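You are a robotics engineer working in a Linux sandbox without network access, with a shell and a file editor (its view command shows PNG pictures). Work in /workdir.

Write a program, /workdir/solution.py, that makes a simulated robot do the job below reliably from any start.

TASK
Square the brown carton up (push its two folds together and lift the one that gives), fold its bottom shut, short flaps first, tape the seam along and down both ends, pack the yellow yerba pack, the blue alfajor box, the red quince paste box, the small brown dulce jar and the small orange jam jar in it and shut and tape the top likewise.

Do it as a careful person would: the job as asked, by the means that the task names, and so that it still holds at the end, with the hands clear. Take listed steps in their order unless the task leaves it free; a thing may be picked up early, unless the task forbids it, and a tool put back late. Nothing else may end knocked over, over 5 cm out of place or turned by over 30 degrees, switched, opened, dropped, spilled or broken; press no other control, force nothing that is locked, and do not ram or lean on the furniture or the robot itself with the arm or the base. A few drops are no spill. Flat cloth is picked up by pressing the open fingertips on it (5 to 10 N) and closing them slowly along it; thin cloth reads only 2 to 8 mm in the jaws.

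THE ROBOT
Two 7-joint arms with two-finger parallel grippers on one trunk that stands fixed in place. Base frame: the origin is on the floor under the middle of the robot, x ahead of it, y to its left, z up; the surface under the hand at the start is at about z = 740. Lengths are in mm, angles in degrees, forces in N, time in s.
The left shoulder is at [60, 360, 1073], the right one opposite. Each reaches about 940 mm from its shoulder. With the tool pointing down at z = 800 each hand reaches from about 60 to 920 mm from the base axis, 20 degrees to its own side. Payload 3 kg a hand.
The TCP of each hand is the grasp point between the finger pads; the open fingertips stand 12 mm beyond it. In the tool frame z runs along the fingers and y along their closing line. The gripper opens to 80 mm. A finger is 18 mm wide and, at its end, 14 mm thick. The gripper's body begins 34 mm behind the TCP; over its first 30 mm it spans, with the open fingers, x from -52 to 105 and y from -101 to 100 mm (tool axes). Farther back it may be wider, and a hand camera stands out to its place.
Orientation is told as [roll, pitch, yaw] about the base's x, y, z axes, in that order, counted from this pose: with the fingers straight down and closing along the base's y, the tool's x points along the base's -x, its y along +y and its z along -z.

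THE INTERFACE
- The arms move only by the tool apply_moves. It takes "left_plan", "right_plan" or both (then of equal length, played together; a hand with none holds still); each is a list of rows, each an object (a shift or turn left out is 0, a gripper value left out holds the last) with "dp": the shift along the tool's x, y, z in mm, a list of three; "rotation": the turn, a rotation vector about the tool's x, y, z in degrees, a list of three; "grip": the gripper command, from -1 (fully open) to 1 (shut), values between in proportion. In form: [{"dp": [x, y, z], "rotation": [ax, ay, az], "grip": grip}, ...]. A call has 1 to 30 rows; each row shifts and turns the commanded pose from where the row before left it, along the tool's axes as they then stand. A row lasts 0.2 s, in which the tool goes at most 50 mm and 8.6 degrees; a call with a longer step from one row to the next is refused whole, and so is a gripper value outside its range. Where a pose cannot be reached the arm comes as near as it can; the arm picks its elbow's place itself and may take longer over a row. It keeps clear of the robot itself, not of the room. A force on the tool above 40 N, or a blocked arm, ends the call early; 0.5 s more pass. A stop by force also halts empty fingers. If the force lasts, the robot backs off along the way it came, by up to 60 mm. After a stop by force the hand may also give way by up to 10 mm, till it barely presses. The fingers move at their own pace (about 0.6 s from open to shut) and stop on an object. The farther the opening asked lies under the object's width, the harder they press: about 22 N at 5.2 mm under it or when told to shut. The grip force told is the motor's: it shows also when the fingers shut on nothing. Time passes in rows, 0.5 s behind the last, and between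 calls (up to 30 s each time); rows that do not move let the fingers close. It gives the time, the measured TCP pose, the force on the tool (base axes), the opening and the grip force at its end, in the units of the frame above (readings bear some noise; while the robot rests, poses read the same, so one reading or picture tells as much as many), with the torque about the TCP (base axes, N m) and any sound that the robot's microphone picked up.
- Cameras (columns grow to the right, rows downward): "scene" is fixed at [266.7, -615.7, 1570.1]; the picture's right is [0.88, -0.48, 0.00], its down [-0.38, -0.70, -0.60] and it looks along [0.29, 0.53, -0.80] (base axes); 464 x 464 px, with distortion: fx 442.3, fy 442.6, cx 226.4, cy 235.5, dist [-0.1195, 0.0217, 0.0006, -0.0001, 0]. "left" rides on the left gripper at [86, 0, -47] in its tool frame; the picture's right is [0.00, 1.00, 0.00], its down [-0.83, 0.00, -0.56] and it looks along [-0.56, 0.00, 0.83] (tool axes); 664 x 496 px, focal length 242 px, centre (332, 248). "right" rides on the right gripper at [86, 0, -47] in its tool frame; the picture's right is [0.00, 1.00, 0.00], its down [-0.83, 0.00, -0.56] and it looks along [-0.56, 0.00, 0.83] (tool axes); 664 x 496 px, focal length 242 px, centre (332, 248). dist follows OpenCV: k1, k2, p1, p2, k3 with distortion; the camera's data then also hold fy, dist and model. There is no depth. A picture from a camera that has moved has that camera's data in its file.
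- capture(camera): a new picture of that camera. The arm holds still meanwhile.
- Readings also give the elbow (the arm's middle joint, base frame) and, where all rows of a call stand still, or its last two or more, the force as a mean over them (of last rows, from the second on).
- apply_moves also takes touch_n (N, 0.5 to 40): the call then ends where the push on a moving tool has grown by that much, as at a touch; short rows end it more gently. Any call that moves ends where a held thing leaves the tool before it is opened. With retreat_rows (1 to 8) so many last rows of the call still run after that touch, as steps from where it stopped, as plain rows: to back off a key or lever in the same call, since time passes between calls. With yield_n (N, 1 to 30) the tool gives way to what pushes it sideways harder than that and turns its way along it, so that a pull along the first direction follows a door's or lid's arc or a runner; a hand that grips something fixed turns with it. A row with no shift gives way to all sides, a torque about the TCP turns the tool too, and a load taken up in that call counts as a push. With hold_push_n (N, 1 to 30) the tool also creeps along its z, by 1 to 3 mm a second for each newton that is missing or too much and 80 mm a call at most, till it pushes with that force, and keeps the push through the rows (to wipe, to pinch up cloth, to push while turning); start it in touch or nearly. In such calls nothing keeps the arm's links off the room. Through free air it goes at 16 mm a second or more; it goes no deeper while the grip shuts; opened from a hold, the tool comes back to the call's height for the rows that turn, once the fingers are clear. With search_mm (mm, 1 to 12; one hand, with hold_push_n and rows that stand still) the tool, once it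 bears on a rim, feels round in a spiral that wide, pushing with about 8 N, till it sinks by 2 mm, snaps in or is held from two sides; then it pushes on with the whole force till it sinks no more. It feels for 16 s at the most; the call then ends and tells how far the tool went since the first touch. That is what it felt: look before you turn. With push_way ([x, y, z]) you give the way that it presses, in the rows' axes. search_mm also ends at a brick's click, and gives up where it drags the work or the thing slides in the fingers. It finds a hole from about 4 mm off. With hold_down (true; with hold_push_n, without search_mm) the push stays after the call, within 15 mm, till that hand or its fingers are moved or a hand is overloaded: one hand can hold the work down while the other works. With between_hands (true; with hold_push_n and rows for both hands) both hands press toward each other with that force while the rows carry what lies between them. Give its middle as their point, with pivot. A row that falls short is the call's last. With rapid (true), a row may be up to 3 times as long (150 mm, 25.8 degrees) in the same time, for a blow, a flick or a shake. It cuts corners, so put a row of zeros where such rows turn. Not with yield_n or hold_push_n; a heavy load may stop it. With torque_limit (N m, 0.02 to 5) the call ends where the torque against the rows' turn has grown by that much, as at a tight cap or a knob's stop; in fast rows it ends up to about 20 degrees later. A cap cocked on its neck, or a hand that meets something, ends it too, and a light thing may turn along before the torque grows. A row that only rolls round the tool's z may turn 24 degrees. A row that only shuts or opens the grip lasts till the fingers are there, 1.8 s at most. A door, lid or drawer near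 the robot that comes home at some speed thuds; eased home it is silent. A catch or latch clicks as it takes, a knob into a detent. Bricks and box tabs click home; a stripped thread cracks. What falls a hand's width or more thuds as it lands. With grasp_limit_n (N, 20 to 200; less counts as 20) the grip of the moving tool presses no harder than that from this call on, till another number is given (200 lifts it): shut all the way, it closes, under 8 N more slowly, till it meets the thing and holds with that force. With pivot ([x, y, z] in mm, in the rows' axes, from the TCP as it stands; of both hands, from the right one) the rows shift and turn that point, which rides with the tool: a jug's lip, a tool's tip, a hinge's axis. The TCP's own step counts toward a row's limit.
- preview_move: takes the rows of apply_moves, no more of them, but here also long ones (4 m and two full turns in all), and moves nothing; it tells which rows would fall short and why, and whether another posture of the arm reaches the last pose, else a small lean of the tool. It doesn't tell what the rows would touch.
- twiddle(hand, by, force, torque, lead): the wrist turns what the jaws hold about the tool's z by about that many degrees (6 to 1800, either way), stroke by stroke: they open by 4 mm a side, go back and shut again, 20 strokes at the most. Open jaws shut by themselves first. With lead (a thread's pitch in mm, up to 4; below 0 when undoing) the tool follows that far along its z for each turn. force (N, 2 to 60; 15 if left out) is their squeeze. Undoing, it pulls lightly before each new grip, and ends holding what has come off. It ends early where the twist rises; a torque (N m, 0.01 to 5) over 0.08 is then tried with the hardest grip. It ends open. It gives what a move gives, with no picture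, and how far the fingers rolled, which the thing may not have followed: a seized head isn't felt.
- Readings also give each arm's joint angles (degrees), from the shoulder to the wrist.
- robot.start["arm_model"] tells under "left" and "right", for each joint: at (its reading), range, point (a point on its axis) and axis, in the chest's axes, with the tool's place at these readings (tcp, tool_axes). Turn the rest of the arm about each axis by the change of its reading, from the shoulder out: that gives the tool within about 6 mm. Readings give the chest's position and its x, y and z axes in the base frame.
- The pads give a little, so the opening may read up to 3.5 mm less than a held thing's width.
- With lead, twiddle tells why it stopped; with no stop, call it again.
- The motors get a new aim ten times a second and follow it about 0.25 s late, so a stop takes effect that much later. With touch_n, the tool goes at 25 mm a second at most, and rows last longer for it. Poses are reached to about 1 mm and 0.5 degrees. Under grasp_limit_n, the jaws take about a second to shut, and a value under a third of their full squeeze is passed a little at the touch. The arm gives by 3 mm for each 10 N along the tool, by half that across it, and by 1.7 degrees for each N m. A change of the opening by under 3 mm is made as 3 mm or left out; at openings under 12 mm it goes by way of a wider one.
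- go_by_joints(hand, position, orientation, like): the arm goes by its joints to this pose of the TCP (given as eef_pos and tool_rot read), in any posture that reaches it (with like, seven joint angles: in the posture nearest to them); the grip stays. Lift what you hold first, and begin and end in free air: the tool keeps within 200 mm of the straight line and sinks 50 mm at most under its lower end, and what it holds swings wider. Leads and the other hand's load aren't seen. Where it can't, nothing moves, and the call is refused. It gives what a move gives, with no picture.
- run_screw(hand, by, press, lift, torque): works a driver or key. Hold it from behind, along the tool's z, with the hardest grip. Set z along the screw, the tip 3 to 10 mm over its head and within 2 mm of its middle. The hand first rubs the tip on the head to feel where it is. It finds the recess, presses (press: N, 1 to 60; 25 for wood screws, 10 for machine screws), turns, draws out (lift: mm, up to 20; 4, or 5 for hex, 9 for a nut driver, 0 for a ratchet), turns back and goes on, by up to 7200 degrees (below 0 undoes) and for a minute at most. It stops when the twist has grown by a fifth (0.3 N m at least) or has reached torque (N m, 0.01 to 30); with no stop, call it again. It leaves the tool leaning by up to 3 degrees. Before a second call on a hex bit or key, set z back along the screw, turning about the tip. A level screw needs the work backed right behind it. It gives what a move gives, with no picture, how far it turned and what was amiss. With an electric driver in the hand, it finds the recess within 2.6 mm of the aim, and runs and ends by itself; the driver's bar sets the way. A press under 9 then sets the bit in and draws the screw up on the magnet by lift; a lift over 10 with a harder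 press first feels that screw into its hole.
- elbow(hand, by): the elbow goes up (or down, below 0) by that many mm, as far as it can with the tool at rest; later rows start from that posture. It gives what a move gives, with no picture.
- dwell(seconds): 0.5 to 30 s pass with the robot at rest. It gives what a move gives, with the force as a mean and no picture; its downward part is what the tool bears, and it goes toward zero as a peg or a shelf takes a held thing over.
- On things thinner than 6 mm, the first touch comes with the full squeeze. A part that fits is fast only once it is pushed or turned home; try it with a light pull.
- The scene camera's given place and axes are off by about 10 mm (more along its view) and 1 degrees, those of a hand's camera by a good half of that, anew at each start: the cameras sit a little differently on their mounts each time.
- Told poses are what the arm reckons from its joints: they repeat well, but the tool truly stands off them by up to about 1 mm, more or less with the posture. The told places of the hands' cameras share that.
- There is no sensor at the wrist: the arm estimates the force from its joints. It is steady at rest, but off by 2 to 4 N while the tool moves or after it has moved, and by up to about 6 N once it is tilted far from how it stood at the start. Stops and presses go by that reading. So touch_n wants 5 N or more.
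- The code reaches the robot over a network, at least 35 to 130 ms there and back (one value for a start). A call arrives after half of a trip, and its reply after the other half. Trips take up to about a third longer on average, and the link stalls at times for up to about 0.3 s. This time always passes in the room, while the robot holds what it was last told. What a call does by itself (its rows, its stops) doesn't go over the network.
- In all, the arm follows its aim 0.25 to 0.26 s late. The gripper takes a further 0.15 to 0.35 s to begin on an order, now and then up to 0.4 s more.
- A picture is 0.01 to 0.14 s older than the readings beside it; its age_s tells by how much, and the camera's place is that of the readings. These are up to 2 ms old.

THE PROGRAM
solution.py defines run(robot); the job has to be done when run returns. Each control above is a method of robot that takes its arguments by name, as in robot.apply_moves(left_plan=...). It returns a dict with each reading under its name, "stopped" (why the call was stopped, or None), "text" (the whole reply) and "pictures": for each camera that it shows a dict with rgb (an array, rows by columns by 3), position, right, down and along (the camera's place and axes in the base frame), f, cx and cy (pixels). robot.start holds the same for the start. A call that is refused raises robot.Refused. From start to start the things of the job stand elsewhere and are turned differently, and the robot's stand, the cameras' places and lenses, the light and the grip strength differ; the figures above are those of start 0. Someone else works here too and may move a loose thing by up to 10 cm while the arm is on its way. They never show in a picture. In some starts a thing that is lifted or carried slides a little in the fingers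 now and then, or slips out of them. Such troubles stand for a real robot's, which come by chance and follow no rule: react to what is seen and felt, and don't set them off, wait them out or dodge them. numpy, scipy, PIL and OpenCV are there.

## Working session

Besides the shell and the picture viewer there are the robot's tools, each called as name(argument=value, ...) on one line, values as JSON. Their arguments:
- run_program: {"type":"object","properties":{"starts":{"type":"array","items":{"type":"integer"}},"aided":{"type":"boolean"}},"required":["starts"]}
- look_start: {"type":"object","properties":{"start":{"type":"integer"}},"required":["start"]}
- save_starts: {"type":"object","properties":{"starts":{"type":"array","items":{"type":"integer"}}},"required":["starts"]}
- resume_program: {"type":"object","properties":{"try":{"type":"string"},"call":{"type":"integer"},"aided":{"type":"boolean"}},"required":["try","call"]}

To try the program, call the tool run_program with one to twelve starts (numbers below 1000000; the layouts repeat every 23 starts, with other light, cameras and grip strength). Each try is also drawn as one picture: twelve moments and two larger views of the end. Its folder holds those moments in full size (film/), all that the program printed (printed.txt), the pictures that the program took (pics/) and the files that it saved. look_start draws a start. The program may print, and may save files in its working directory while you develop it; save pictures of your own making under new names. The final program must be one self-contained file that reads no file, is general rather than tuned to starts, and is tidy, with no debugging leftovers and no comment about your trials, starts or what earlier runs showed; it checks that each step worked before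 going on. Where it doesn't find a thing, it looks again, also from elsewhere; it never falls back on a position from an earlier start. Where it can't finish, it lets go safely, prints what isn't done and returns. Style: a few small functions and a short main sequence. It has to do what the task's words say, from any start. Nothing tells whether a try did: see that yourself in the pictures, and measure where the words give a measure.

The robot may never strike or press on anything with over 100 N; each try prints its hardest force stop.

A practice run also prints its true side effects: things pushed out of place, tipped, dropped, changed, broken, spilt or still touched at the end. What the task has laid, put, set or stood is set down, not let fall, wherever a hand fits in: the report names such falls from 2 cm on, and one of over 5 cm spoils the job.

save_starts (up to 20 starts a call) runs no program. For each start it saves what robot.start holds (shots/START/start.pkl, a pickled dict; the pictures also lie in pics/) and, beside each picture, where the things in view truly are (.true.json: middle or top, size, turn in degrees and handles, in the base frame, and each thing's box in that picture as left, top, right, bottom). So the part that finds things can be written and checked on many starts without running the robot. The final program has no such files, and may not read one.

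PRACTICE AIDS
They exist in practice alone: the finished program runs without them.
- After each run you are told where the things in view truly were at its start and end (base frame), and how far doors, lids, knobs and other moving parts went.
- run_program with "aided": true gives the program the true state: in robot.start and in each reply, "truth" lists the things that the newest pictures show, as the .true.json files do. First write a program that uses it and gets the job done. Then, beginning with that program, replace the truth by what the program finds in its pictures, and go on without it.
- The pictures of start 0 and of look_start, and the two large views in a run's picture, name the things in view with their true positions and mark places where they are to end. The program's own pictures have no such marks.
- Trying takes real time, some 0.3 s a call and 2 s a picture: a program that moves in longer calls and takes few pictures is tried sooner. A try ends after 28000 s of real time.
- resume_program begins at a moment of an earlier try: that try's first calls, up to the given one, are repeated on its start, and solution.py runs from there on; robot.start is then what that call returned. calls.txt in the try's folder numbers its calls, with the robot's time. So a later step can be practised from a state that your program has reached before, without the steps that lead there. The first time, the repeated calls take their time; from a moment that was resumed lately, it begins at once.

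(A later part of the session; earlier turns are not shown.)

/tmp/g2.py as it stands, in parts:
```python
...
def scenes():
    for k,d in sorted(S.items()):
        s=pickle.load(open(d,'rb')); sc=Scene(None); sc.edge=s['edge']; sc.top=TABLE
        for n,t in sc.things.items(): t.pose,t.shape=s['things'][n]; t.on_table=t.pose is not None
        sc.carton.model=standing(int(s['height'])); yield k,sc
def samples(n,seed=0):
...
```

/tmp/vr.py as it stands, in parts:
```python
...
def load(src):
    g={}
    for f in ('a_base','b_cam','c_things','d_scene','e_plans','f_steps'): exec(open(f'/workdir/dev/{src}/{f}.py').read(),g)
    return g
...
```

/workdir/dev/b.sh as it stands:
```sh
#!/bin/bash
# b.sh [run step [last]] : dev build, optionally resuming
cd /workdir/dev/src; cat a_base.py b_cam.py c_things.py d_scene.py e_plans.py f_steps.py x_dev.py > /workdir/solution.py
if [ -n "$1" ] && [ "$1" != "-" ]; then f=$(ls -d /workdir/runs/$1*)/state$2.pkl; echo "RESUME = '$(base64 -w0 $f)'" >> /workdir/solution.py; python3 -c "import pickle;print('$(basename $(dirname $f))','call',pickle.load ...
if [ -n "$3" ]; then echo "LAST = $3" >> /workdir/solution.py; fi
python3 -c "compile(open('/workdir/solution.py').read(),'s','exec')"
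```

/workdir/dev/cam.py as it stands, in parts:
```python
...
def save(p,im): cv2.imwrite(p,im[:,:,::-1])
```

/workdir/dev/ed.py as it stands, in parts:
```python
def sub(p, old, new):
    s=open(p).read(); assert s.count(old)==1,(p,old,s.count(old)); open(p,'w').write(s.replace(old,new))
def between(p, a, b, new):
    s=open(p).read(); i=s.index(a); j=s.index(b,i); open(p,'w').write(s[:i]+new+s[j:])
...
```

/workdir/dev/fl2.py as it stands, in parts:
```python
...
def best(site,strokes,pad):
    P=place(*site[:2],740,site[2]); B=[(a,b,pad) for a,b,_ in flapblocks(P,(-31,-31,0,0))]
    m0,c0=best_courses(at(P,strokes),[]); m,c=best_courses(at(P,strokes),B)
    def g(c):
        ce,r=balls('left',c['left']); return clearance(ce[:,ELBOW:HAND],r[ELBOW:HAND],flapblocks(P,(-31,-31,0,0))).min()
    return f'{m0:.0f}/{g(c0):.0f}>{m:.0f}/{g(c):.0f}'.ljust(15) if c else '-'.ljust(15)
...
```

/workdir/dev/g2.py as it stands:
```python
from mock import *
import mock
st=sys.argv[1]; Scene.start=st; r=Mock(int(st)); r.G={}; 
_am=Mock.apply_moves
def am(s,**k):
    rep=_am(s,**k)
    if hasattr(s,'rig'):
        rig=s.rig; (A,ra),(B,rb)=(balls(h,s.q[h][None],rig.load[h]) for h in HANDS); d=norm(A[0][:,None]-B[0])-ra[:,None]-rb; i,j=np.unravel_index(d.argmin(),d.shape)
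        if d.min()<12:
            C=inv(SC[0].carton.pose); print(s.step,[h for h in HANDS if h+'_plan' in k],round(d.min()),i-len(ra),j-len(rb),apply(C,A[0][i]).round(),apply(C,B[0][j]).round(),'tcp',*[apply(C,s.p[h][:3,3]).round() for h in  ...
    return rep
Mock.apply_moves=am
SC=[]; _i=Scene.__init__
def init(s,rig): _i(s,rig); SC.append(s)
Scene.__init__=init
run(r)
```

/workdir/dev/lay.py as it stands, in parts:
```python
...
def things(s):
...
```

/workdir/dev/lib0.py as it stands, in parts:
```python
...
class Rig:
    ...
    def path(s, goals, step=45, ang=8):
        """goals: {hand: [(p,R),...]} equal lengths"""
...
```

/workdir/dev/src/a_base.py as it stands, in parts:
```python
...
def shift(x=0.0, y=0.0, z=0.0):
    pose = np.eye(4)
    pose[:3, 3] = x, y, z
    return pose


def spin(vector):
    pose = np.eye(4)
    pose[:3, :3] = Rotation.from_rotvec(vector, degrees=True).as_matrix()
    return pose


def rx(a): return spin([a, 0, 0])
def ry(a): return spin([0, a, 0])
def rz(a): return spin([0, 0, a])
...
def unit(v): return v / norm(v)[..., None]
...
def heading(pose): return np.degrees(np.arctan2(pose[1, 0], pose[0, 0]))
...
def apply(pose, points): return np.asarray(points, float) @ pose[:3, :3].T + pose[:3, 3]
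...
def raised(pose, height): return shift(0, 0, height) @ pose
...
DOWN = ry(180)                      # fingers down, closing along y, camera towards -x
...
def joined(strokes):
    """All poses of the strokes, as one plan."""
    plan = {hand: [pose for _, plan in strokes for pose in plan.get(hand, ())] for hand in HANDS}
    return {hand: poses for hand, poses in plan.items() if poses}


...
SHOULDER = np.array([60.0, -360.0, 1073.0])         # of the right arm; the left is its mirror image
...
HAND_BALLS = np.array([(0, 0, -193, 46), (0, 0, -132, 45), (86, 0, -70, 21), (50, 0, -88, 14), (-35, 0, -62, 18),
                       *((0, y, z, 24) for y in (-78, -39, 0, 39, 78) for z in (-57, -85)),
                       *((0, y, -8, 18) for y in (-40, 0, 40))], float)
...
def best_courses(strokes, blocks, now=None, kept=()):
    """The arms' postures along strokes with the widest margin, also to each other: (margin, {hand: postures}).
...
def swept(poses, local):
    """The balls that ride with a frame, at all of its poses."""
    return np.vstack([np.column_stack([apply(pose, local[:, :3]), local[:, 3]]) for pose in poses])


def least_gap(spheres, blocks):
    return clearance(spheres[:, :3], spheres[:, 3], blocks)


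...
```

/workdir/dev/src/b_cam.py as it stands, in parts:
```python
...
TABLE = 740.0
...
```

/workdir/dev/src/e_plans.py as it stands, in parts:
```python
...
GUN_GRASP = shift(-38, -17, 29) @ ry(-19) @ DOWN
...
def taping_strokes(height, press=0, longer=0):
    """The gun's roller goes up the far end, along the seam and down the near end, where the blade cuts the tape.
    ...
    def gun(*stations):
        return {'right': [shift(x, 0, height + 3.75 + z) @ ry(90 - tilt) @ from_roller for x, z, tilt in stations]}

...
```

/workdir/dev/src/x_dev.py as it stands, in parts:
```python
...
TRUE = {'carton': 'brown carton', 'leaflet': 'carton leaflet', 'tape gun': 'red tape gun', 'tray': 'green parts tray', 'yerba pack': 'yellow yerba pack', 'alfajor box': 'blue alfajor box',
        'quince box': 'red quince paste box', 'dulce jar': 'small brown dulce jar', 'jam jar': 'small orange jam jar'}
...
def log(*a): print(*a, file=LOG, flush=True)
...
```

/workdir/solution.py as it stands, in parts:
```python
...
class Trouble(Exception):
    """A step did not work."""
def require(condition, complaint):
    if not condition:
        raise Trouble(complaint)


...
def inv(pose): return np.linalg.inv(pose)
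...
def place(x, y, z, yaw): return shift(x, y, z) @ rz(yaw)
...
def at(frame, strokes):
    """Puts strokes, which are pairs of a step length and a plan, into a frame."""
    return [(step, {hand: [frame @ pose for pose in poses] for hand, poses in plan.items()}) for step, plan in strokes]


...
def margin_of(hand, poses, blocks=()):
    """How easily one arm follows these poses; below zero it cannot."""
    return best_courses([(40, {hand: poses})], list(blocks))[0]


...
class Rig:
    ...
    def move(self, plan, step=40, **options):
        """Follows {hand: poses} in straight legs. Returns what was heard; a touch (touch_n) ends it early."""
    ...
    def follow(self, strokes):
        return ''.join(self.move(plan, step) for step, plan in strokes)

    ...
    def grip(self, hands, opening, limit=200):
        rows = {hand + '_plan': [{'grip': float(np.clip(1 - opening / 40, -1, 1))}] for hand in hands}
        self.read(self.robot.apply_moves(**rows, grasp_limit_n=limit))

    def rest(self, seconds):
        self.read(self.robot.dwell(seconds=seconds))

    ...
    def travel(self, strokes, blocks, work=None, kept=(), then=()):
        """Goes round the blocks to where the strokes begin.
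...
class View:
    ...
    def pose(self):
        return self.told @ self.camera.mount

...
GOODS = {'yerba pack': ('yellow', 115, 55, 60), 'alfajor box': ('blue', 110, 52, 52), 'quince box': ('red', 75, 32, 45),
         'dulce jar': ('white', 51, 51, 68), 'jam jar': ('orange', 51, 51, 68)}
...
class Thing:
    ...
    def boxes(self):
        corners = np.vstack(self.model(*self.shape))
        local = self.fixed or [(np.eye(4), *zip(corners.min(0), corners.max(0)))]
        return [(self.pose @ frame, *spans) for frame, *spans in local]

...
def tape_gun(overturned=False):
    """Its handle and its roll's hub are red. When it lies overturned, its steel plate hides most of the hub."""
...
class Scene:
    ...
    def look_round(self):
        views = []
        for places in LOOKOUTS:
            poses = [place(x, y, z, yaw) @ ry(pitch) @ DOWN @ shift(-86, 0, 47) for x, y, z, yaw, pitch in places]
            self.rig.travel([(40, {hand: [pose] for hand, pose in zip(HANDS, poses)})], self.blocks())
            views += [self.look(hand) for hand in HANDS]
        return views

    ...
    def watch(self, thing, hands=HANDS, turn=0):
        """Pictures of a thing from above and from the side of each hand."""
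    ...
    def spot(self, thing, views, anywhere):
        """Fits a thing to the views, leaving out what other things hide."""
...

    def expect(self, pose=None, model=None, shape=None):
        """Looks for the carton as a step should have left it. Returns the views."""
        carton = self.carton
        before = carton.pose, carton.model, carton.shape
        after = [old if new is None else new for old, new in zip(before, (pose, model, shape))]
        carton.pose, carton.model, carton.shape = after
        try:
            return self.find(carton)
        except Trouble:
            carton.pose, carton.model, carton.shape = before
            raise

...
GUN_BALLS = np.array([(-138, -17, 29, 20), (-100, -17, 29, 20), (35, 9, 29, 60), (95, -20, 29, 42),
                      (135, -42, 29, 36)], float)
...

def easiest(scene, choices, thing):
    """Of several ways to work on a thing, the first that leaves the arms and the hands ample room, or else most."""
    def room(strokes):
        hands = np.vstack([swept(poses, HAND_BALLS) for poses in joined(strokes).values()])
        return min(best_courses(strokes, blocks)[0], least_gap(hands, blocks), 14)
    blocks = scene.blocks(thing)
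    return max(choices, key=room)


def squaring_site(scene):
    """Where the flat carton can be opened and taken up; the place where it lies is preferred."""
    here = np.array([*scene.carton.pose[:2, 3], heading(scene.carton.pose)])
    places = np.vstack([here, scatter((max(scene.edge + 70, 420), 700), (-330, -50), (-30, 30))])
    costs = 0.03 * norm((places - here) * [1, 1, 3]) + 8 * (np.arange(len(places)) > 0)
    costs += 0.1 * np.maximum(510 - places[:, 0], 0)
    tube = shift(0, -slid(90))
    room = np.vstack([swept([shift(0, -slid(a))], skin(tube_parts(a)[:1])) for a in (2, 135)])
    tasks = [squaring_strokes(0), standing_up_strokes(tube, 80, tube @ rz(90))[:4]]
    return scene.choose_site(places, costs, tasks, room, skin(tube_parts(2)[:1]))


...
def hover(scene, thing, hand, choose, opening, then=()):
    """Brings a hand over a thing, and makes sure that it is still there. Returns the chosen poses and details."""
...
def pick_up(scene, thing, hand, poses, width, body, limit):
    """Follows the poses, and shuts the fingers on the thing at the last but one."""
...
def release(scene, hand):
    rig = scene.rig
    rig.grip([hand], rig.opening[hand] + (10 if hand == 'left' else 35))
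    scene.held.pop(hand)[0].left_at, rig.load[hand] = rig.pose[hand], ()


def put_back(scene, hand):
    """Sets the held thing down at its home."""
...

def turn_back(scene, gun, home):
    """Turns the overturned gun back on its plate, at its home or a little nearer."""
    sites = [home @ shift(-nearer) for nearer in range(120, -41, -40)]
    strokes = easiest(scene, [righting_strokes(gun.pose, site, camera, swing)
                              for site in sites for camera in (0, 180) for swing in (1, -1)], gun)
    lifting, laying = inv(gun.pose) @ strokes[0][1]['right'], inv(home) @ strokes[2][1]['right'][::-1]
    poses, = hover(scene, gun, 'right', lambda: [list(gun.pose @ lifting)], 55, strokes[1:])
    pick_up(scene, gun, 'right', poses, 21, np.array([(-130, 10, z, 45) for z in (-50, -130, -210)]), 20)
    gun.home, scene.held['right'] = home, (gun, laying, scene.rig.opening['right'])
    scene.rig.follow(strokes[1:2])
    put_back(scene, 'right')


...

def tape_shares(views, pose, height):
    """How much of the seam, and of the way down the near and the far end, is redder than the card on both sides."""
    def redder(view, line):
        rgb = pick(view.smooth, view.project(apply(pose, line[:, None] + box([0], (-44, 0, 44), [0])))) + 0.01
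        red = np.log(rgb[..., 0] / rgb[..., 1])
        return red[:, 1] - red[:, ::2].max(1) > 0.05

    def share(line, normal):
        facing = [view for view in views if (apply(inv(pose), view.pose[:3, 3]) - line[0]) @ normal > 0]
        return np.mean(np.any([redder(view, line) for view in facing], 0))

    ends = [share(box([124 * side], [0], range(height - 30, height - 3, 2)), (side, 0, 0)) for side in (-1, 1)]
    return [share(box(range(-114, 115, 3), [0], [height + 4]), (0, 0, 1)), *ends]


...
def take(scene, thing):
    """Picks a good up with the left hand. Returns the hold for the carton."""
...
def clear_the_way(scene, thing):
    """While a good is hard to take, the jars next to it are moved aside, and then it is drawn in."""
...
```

View /tmp/v.png

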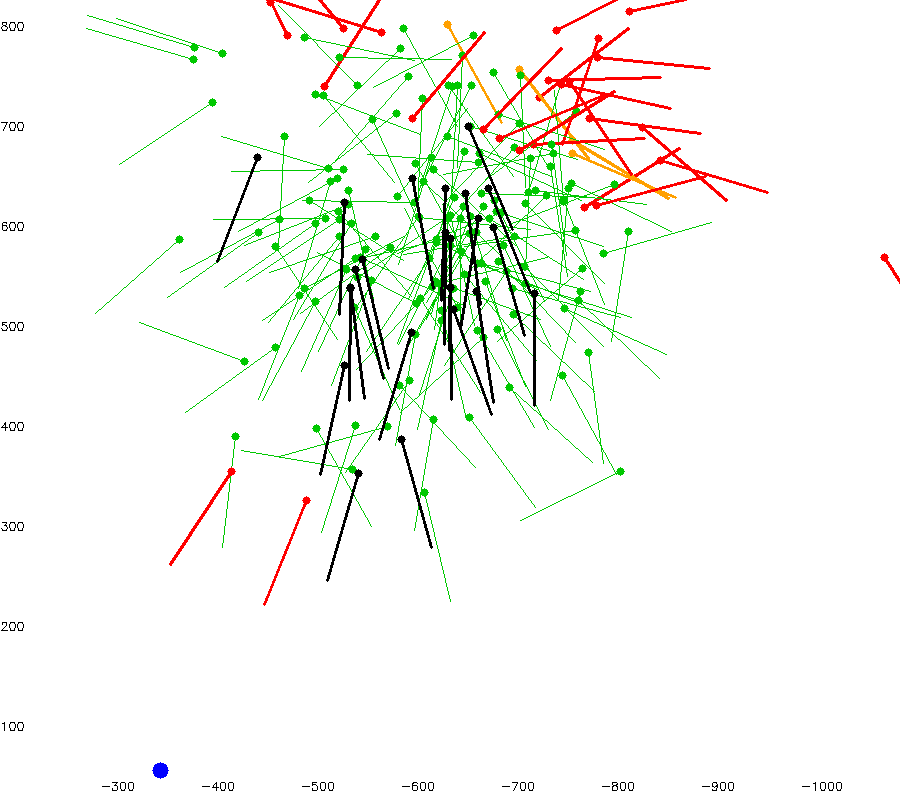

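```bash
cd /workdir/dev; cat > /tmp/g4.py <<'E'
import sys; sys.path.insert(0,'/tmp')
from g2 import *
def room(scene, strokes, thing):
    blocks = scene.blocks(thing)
    hands = np.vstack([swept(poses, HAND_BALLS) for poses in joined(strokes).values()])
    return min(best_courses(strokes, blocks)[0], least_gap(hands, blocks), 14)
def fetching(p):
    grasp=p@GUN_GRASP
    return [(40,{'right':[p@shift(-45,-17,160)@DOWN,raised(grasp,60),grasp,shift(40,-25,115)@grasp]})]
def righting_strokes(start, end, camera, swing, lean):
    def hand(x, back):
        return shift(*apply(start, (x, -17, 29))) @ tilt @ rz(heading(start) + camera) @ DOWN @ shift(0, 0, -back)
    tilt = spin(lean * unit(np.cross(start[:3, 3] - SHOULDER, (0, 0, 1))))
    over = 180 * (start[2, 2] < 0)
    stations = (180, 330), (180, 291), (120, 284), (55, 266), (-20, 226), (-80, 170), (-120, 103), (-140, 29)
    down = [end @ shift(x, -17, z) @ ry((29 - z) / 10) @ rz(camera + over) @ DOWN for x, z in stations]
    hang = shift(*hand(-130, 0)[:2, 3], TABLE + 330) @ rz(heading(start) + camera) @ DOWN
    hang[:2,3] -= 4*lean*unit((start[:3,3]-SHOULDER)[:2])
    turn = (heading(end) + over - heading(start)) % 360 - 360 * (swing < 0)
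    halfway = shift(*(down[0] - hang)[:3, 3] / 2) @ hang @ rz(-turn / 2)
    return [(40, {'right': [hand(-45, 150), hand(-130, 60), hand(-130, 0), hang]}), (15, {'right': [halfway, down[0]]}), (8, {'right': down})]
if __name__=='__main__':
  print([round(room(sc,fetching(sc.gun.pose),sc.gun)) for k,sc in scenes()])
  import collections; C=collections.Counter()
  for k,sc,p,home in samples(8):
    a=room(sc,fetching(p),sc.gun)
    for over in (0,1):
        if not over and a>0: C['plain']+=1; continue
        start=p@(shift(0,0,56)@ry(-3.7)@rx(180) if over else np.eye(4)); best=(-999,)
        for lean in (0,15,30):
            for n in range(120,-41,-40):
                for c in (0,180):
                    for s in (1,-1):
                        if best[0]<14:
                            r=room(sc,righting_strokes(start,home@shift(-n),c,s,lean),sc.gun)
                            if r>best[0]: best=(r,lean,n,c,s)
        C[over,best[0]>-8,best[0]>0,best[1]]+=1
        if best[0]<0: print(k,over,round(a),np.round([*p[:2,3],heading(p)]),np.round(best))
  for i in sorted(C.items(),key=str): print(i)
E
export OMP_NUM_THREADS=1; time python3 /tmp/g4.py
```

```text
[0, 1, 2, 3, 4, 5, 6, 7, 8, 9, 10, 11, 12, 13, 14, 15, 16, 17, 18, 19, 20, 21, 22]
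[14, 14, 14, 14, 14, 14, 14, 14, 14, 14, 14, 14, 14, 14, 14, 14, 14, 12, 14, 14, 14, 14, 14]
1 0 -99 [ 837. -723.  117.] [-99   0 120   0   1]
1 1 -99 [ 837. -723.  117.] [-99   0 120   0   1]
2 1 -726 [ 696. -720.  128.] [ -0.  30. 120.   0.   1.]
3 0 -99 [ 766. -731.  118.] [-99   0 120   0   1]
3 1 -99 [ 766. -731.  118.] [-99   0 120   0   1]
4 0 -99 [ 760. -758.   84.] [-19.  30. 120. 180.   1.]
4 1 -99 [ 760. -758.   84.] [-11.  30. 120.   0.   1.]
4 0 -99 [ 824. -734.  123.] [-99   0 120   0   1]
4 1 -99 [ 824. -734.  123.] [-99   0 120   0   1]
4 0 -99 [ 826. -614.  105.] [-47.  30. 120. 180.  -1.]
4 1 -99 [ 826. -614.  105.] [ -9.  30. 120.   0.   1.]
5 1 10 [ 730. -596. -135.] [ -1.  15. 120. 180.  -1.]
7 1 -207 [ 664. -819.   73.] [ -1.  15. 120.   0.   1.]
8 1 4 [ 629. -396.  -48.] [-15.   0. 120. 180.  -1.]
9 1 2 [ 434. -423.   -7.] [-11.   0. 120.   0.  -1.]
9 0 -23 [ 400. -439.  -34.] [-39.   0. 120. 180.   1.]
9 1 -23 [ 400. -439.  -34.] [-18.   0. 120.   0.  -1.]
13 1 -176 [ 699. -750.   83.] [ -1.  15. 120.   0.   1.]
13 1 -12 [ 802. -623. -108.] [ -2.  15. 120.   0.   1.]
16 0 -99 [ 793. -796.  103.] [-99   0 120   0   1]
16 1 -99 [ 793. -796.  103.] [-99   0 120   0   1]
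17 1 14 [ 519. -497.  -54.] [ -1.  15. -40. 180.  -1.]
17 0 -11 [ 371. -505.  -22.] [-44.   0.   0. 180.  -1.]
17 1 -11 [ 371. -505.  -22.] [-45.   0.  40. 180.  -1.]
18 0 -99 [  595. -1050.    33.] [-99   0 120   0   1]
18 1 -99 [  595. -1050.    33.] [-12.  30. 120.   0.   1.]
19 1 -196 [ 737. -721.   78.] [ -2.  15. 120.   0.   1.]
20 1 2 [ 788. -436. -107.] [-26.  30. 120.   0.  -1.]
21 1 -586 [ 815. -510. -131.] [-10.  30. 120.   0.   1.]
21 1 -371 [ 782. -581. -141.] [ -9.  30. 120.   0.   1.]
21 1 14 [ 781. -464. -108.] [ -1.   0. 120. 180.  -1.]
21 1 -135 [ 767. -519. -154.] [ -3.  15.  80. 180.  -1.]
22 1 -469 [ 732. -711.   91.] [ -1.  15. 120.   0.   1.]
('plain', 153)
((0, False, False, 0), 7)
((0, True, True, 0), 2)
((0, True, True, 15), 18)
((0, np.False_, np.False_, 30), 2)
((0, np.True_, np.True_, 30), 2)
((1, False, False, 0), 8)
((1, np.False_, np.False_, 30), 6)
((1, np.True_, np.False_, 0), 1)
((1, np.True_, np.False_, 15), 8)
((1, np.True_, np.False_, 30), 1)
((1, np.True_, np.True_, 0), 150)
((1, np.True_, np.True_, 15), 10)
real	5m47.420s
user	5m46.536s
sys	0m0.127s
```

```bash
cd /workdir/dev; cat > /tmp/e2.py <<'E'
import sys; sys.path.insert(0,'/workdir/dev')
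from ed import *
between(E,"def righting_strokes(","def taping_strokes(",'''def fetching_strokes(pose):
    grasp = pose @ GUN_GRASP
    return [(40, {'right': [pose @ shift(-45, -17, 160) @ DOWN, raised(grasp, 60), grasp, shift(40, -25, 115) @ grasp]})]


def laying_strokes(start, end, lean, camera, swing):
    """The gun is pinched at its handle's end and lifted till it hangs, turned round, and laid on its plate.

    On the way down the hand leans and runs ahead, so that the gun's nose is dragged and never pushed.
    """
    outwards = spin(lean * unit(np.cross(start[:3, 3] - SHOULDER, (0, 0, 1))))
    hand, over = shift(0, 0, 2 + lean / 3) @ outwards @ rz(heading(start) + camera) @ DOWN, 180 * (start[2, 2] < 0)
    up = [shift(*apply(start, (x, -17, 29))) @ hand @ shift(0, 0, -back)
          for x, back in ((-45, 150), (-130, 60), (-130, 0), (-130, 308))]
    stations = (180, 330), (180, 291), (120, 284), (55, 266), (-20, 226), (-80, 170), (-120, 103), (-140, 29)
    down = [end @ shift(x, -17, z) @ ry((29 - z) / 10) @ rz(camera + over) @ DOWN for x, z in stations]
    turn = (heading(end) + over - heading(start)) % 360 - 360 * (swing < 0)
    halfway = shift(*(down[0] - up[3])[:3, 3] / 2) @ up[3] @ rz(-turn / 2)
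    return [(40, {'right': up}), (15, {'right': [halfway, down[0]]}), (8, {'right': down})]


''')
E
cat ed.py; tail -5 /workdir/runs/103_start2020/printed.txt; ls /workdir/runs/103_start2020/pics/*.png | sort -t/ -k6 -n | tail -42 | xargs -n1 basename | tr '\n' ' '; grep -n "jar" /workdir/shots/3001/pics/000_scene.true.json | head; python3 -c "
import json
for t in json.load(open('/workdir/shots/3001/pics/000_scene.true.json')):
    if 'jar' in t['name'] or 'quince' in t['name'] or 'tray' in t['name']: print(t)"
```

```text
def sub(p, old, new):
    s=open(p).read(); assert s.count(old)==1,(p,old,s.count(old)); open(p,'w').write(s.replace(old,new))
def between(p, a, b, new):
    s=open(p).read(); i=s.index(a); j=s.index(b,i); open(p,'w').write(s[:i]+new+s[j:])
A,B,C,D,E,F,X=('/workdir/dev/src/'+n+'.py' for n in ('a_base','b_cam','c_things','d_scene','e_plans','f_steps','x_dev'))
Trying to pack the dulce jar: a place is out of reach.
Trying to pack the dulce jar: a place is out of reach.
Trying to pack the dulce jar: a place is out of reach.
Trying to pack the dulce jar: a place is out of reach.
Not done: pack the dulce jar, pack the jam jar, shut the top, tape the top
315_right.png 330_left.png 331_right.png 340_left.png 341_right.png 351_left.png 352_right.png 381_left.png 382_right.png 391_left.png 392_right.png 407_left.png 408_right.png 415_left.png 416_right.png 426_left.png 427_right.png 435_left.png 460_left.png 461_right.png 471_left.png 502_left.png 503_right.png 512_left.png 537_left.png 538_right.png 549_left.png 568_left.png 569_right.png 577_left.png 582_left.png 587_left.png 602_left.png 603_right.png 616_left.png 617_right.png 631_left.png 632_right.png 645_left.png 646_right.png 659_left.png 660_right.png 1:{"time_s": 0.0, "things": [{"name": "brown carton",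 "centre": [736.0, -260.0, 742.0], "size": [240.0, 101.0, 4.0], "yaw": -92.0, "tilt": 0, "foot_top_z": [740.0, 743.0]}, {"name": "yellow yerba pack", "centre": [755.0, 106.0, 775.0], "size": [115.0, 55.0, 60.0], "yaw": -8.0, "tilt": 0, "foot_top_z": [745.0, 805.0], "box": [185, 149, 227, 179]}, {"name": "brown carton inside", "top": [692.0, -259.0, 823.0], "size": [228.0, 148.0], "yaw": -92.0}, {"name": "blue alfajor box", "centre": [767.0, 197.0, 771.0], "size": [110.0, 52.0, 52.0], "yaw": -8.0, "tilt": 0, "foot_top_z": [745.0, 797.0], "box": [185, 130, 223, 152]}, {"name": "red quince paste box", "centre": [737.0, -28.0, 767.0], "size": [75.0, 32.0, 45.0], "yaw": -8.0, "tilt": 0, "foot_top_z": [745.0, 790.0], "box": [196, 192, 225, 214]}, {"name": "small brown dulce jar", "centre": [693.0, 38.0, 779.0], "size": [51.0, 51.0, 68.0], "yaw": -8.0, "tilt": 0, "foot_top_z": [745.0, 812.0], "box": [180, 171, 200, 199]}, {"name": "small orange jam jar", "centre": [796.0, 24.0, 779.0], "size": [51.0, 51.0, 68.0], "yaw": -8.0, "tilt": 0, "foot_top_z": [745.0, 812.0], "box": [218, 168, 237, 196]}, {"name": "brown carton back bottom flap", "centre": [641.0, -418.0, 751.0], "handles": [[607.0, -456.0, 751.0]], "moves": "turns", "axis": [-0.03, -1.0, 0.0], "pivot": [681.0, -419.0, 751.0], "now": 0.0, "shut_open": [90.0, 0.0], "box": [182, 301, 239, 410]}, {"name": "brown carton front bottom flap", "centre": [645.0, -258.0, 742.0], "handles": [[614.0, -218.0, 742.0]], "moves": "turns", "axis": [0.03, 1.0, 0.0], "pivot": [686.0, -259.0, 742.0], "now": 0.0, "shut_open": [90.0, 0.0], "box": [172, 252, 215, 307]}, {"name": "brown carton left bottom flap", "centre": [650.0, -218.0, 748.0], "handles": [[617.0, -243.0, 749.0]], "moves": "turns", "axis": [-0.03, -1.0, 0.03], "pivot": [690.0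, -219.0, 748.0], "now": 0.0, "shut_open": [90.0, 0.0], "box": [174, 245, 216, 305]}, {"name": "brown carton back wall", "centre": [732.0, -420.0, 751.0], "moves": "turns", "axis": [-1.0, 0.03, 0.0], "pivot": [729.0, -540.0, 749.0], "now": 178.0, "shut_open": [90.0, 0.0], "box": [215, 290, 287, 403]}, {"name": "brown carton left wall", "centre": [737.0, -220.0, 748.0], "moves": "turns", "axis": [-1.0, 0.03, 0.0], "pivot": [735.0, -300.0, 749.0], "now": 2.0, "shut_open": [90.0, 0.0], "box": [204, 237, 255, 299]}, {"name": "brown carton back top flap", "centre": [823.0, -422.0, 751.0], "handles": [[856.0, -423.0, 751.0]], "moves": "turns", "axis": [0.03, 1.0, 0.0], "pivot": [783.0, -421.0, 751.0], "now": 0.0, "shut_open": [90.0, 0.0], "box": [257, 284, 323, 390]}, {"name": "green parts tray", "centre": [753.0, 93.0, 746.0], "size": [200.0, 300.0, 13.0], "yaw": -8.0, "tilt": 0, "foot_top_z": [740.0, 753.0], "box": [171, 135, 248, 220]}, {"name": "brown carton front top flap", "centre": [827.0, -263.0, 742.0], "handles": [[860.0, -263.0, 742.0]], "moves": "turns", "axis": [-0.03, -1.0, 0.0], "pivot": [787.0, -262.0, 742.0], "now": 0.0, "shut_open": [90.0, 0.0], "box": [257, 233, 289, 292]}, {"name": "brown carton left top flap", "centre": [825.0, -222.0, 748.0], "handles": [[857.0, -223.0, 748.0]], "moves": "turns", "axis": [0.03, 1.0, -0.03], "pivot": [784.0, -221.0, 748.0], "now": 0.0, "shut_open": [90.0, 0.0], "box": [240, 233, 287, 290]}]}Traceback (most recent call last):
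  File "<string>", line 4, in <module>
    if 'jar' in t['name'] or 'quince' in t['name'] or 'tray' in t['name']: print(t)
                ~^^^^^^^^
TypeError: string indices must be integers, not 'str'
```

```bash
cd /workdir/runs/103_start2020/pics; cat ../printed.txt; python3 -c "
from PIL import Image
W=Image.new('RGB',(1992,992))
for k,f in enumerate(['549_left','568_left','569_right','577_left','582_left','602_left']): W.paste(Image.open(f+'.png'),((k%3)*664,(k//3)*496))
W.save('/tmp/v.png')"
```

```text
Trying to pack the dulce jar: stopped (left hand): the held thing left the tool; the commanded pose is now the measured one.
Trying to pack the dulce jar: a place is out of reach.
Trying to pack the dulce jar: a place is out of reach.
Trying to pack the dulce jar: a place is out of reach.
Trying to pack the dulce jar: a place is out of reach.
Trying to pack the dulce jar: a place is out of reach.
Trying to pack the dulce jar: a place is out of reach.
Not done: pack the dulce jar, pack the jam jar, shut the top, tape the top
```

View /tmp/v.png

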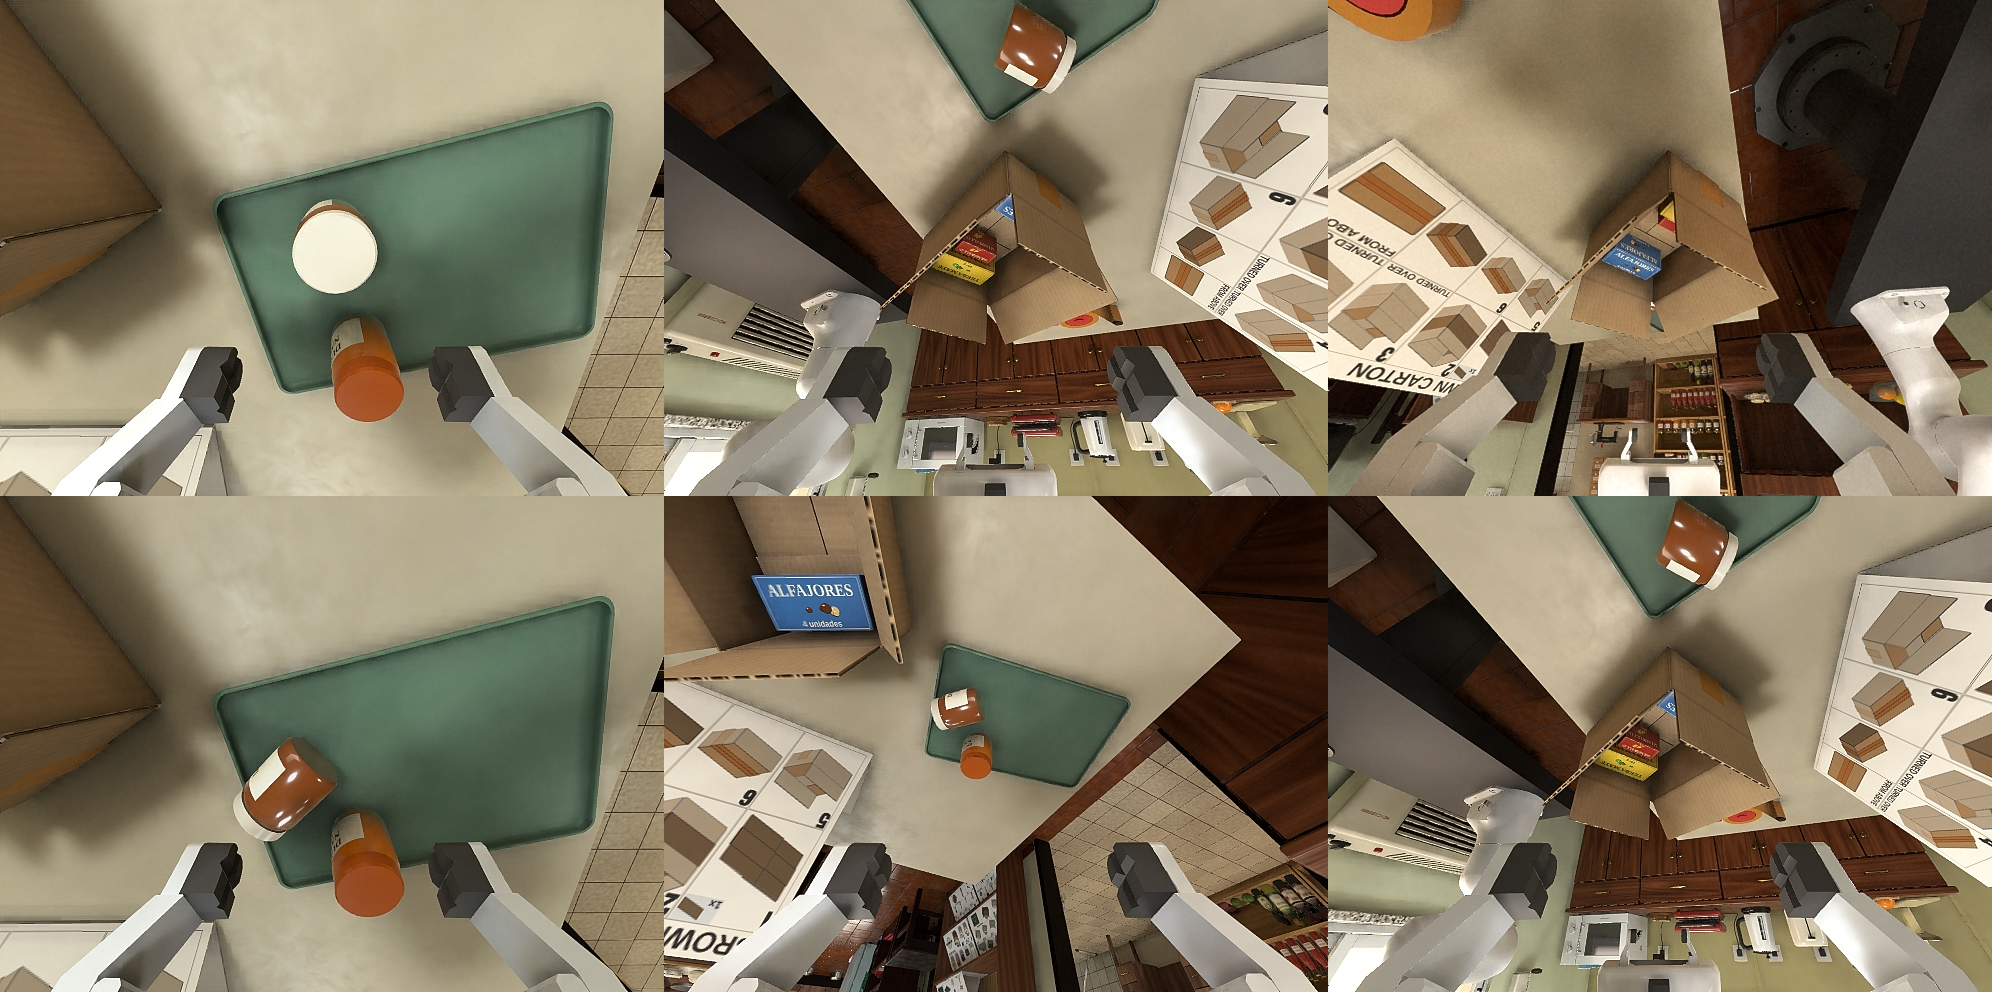

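```bash
cd /workdir/dev; python3 /tmp/e2.py; cat > /tmp/e3.py <<'E'
import sys; sys.path.insert(0,'/workdir/dev')
from ed import *
between(F,"def easiest(","def squaring_site(",'''def ease(scene, strokes, thing):
    """How much room strokes on a thing leave the arms and the hands; 14 is ample."""
    blocks, hands = scene.blocks(thing), np.vstack([swept(poses, HAND_BALLS) for poses in joined(strokes).values()])
    return min(best_courses(strokes, blocks)[0], least_gap(hands, blocks), 14)


def easiest(scene, choices, thing):
    return max(choices, key=lambda strokes: ease(scene, strokes, thing))


''')
between(F,"def turn_back(","def tape_shares(",'''def lay_back(scene, gun, home):
    """Lays the gun on its plate again, at its home or a little nearer."""
    sites = [home @ shift(-nearer) for nearer in range(120, -41, -40)]
    strokes = easiest(scene, [laying_strokes(gun.boxes()[0][0], site, lean, camera, swing) for lean in (0, 16)
                              for site in sites for camera in (0, 180) for swing in (1, -1)], gun)
    lifting, laying = inv(gun.pose) @ strokes[0][1]['right'], inv(home) @ strokes[2][1]['right'][::-1]
    poses, = hover(scene, gun, 'right', lambda: [list(gun.pose @ lifting)], 50, strokes[1:])
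    pick_up(scene, gun, 'right', poses, 21, np.array([(-130, 0, z, 50) for z in (-50, -130, -210)]), 20)
    gun.home, scene.held['right'] = home, (gun, laying, scene.rig.opening['right'])
    scene.rig.follow(strokes[1:2])
    put_back(scene, 'right')


def recover_gun(scene):
    """Looks where and how the gun has landed after leaving the fingers, and lays it so that it can be taken."""
    for _ in range(3):
        gun = scene.identify([scene.gun, tape_gun(overturned=True)], scene.look_round())
        if gun is scene.gun and ease(scene, fetching_strokes(gun.pose), gun) > 0:
            return
        home = scene.gun.home
        lay_back(scene, gun, home)
        scene.gun.home = home
    raise Trouble('the tape gun does not stay on its plate')


def fetch_gun(scene, height):
    gun, then = scene.gun, at(scene.carton.pose, taping_strokes(height))
    if gun.home is not None:
        recover_gun(scene)
    poses, = hover(scene, gun, 'right', lambda: [joined(fetching_strokes(gun.pose))['right']], 55, then)
    pick_up(scene, gun, 'right', poses, 21, GUN_BALLS, 200)


''')
sub(D,'''    def expect(self, pose=None''','''    def identify(self, forms, views):
        """Of the forms that a thing may have after a fall, the one that the views show best."""
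        def quality(form):
            self.things[form.name], form.pose = form, None
            form.pose, _, agreement = self.spot(form, views, True)
            return agreement

        qualities = [quality(form) for form in forms]
        best = self.things[forms[0].name] = forms[np.argmax(qualities)]
        require(max(qualities) > 0.3, f'the {best.name} is not to be found')
        return best

    def expect(self, pose=None''')
E
python3 /tmp/e3.py; cat > /tmp/r4.py <<'E'
IN_HAND = False
def show(spy, tag, name):
    t = spy.T[TRUE[name]]; log('OBJ', spy.n, tag, name, t['centre'], t['yaw'], t['tilt'], t['foot_top_z'], 'age', spy.n - spy.seen[TRUE[name]])
def topple(scene, thing, rng):
    rig, tray = scene.rig, scene.things['tray']; take(scene, thing); jar = 'jar' in thing.name
    for _ in range(400):
        x, y = rng.uniform(-1, 1, 2) * ((85, 135) if rng.random() < 0.75 else (130, 200))
        p = tray.pose @ place(x, y, 75 if jar else 72, rng.uniform(0, 360)) @ (ry(-55) if jar else rx(rng.choice([-48, 48]))) @ DOWN
        poses = [raised(p, 110), p]; B = scene.blocks(tray)
        if margin_of('left', poses, B) > 5 and least_gap(swept([p], HAND_BALLS), B) > 5 and least_gap(swept([p], np.array([[0, 0, 30, 42.]])), scene.blocks(tray, table=False)) > 0 and p[0, 3] > scene.edge + 110: break
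    rig.travel([(20, {'left': poses})], scene.blocks()); rig.move({'left': [p]}, 20); release(scene, 'left'); rig.grip(['left'], 80); rig.rest(2); rig.move({'left': [p @ shift(0, 0, -50), raised(p, 180)]}, 20)
def collect(scene, name):
    thing, spy = scene.things[name], scene.rig.robot
    topple(scene, thing, np.random.default_rng(int(thing.pose[0, 3] * 10)))
    views = scene.look_round(); show(spy, 'toppled', name); scene.spot(thing, views, True)
    thing.pose = shift(*spy.T[TRUE[name]]['centre'][:2], TABLE); thing.on_table = True
    views = [scene.watch(thing, ['left'], turn)[0] for turn in (0, 50, -50)]; show(spy, 'watched', name); scene.spot(thing, views, True)
def bin_box(scene, name):
    thing = scene.things[name]; clear_the_way(scene, thing); take(scene, thing); k = list(GOODS).index(name)
    poses = scene.held['left'][1]
    homes = [place(x, y, TABLE - 5, yaw) for x in range(int(scene.edge) + 80, 700, 40) for y in range(-200, 420, 40) for yaw in (heading(thing.pose), heading(thing.pose) + 90)]
    def gap(h): return min(least_gap(np.vstack([swept(h @ poses, HAND_BALLS), swept([h], np.array([(x, 0, 30, 40) for x in (-40, 0, 40)]))]), scene.blocks(table=False)), 60) + 0.02 * h[1, 3]
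    thing.home = next(h for h in sorted(homes, key=gap, reverse=True) if margin_of('left', list(h @ poses), scene.blocks()) > 5); put_back(scene, 'left')
STEPS = STEPS[:1] + [('bin', bin_box, n) for n in list(GOODS)[:2]] + [('collect', collect, n) for n in list(GOODS)[2:]]
E
./b.sh -; cat /tmp/r4.py >> /workdir/solution.py
```

```text
(no output)
```

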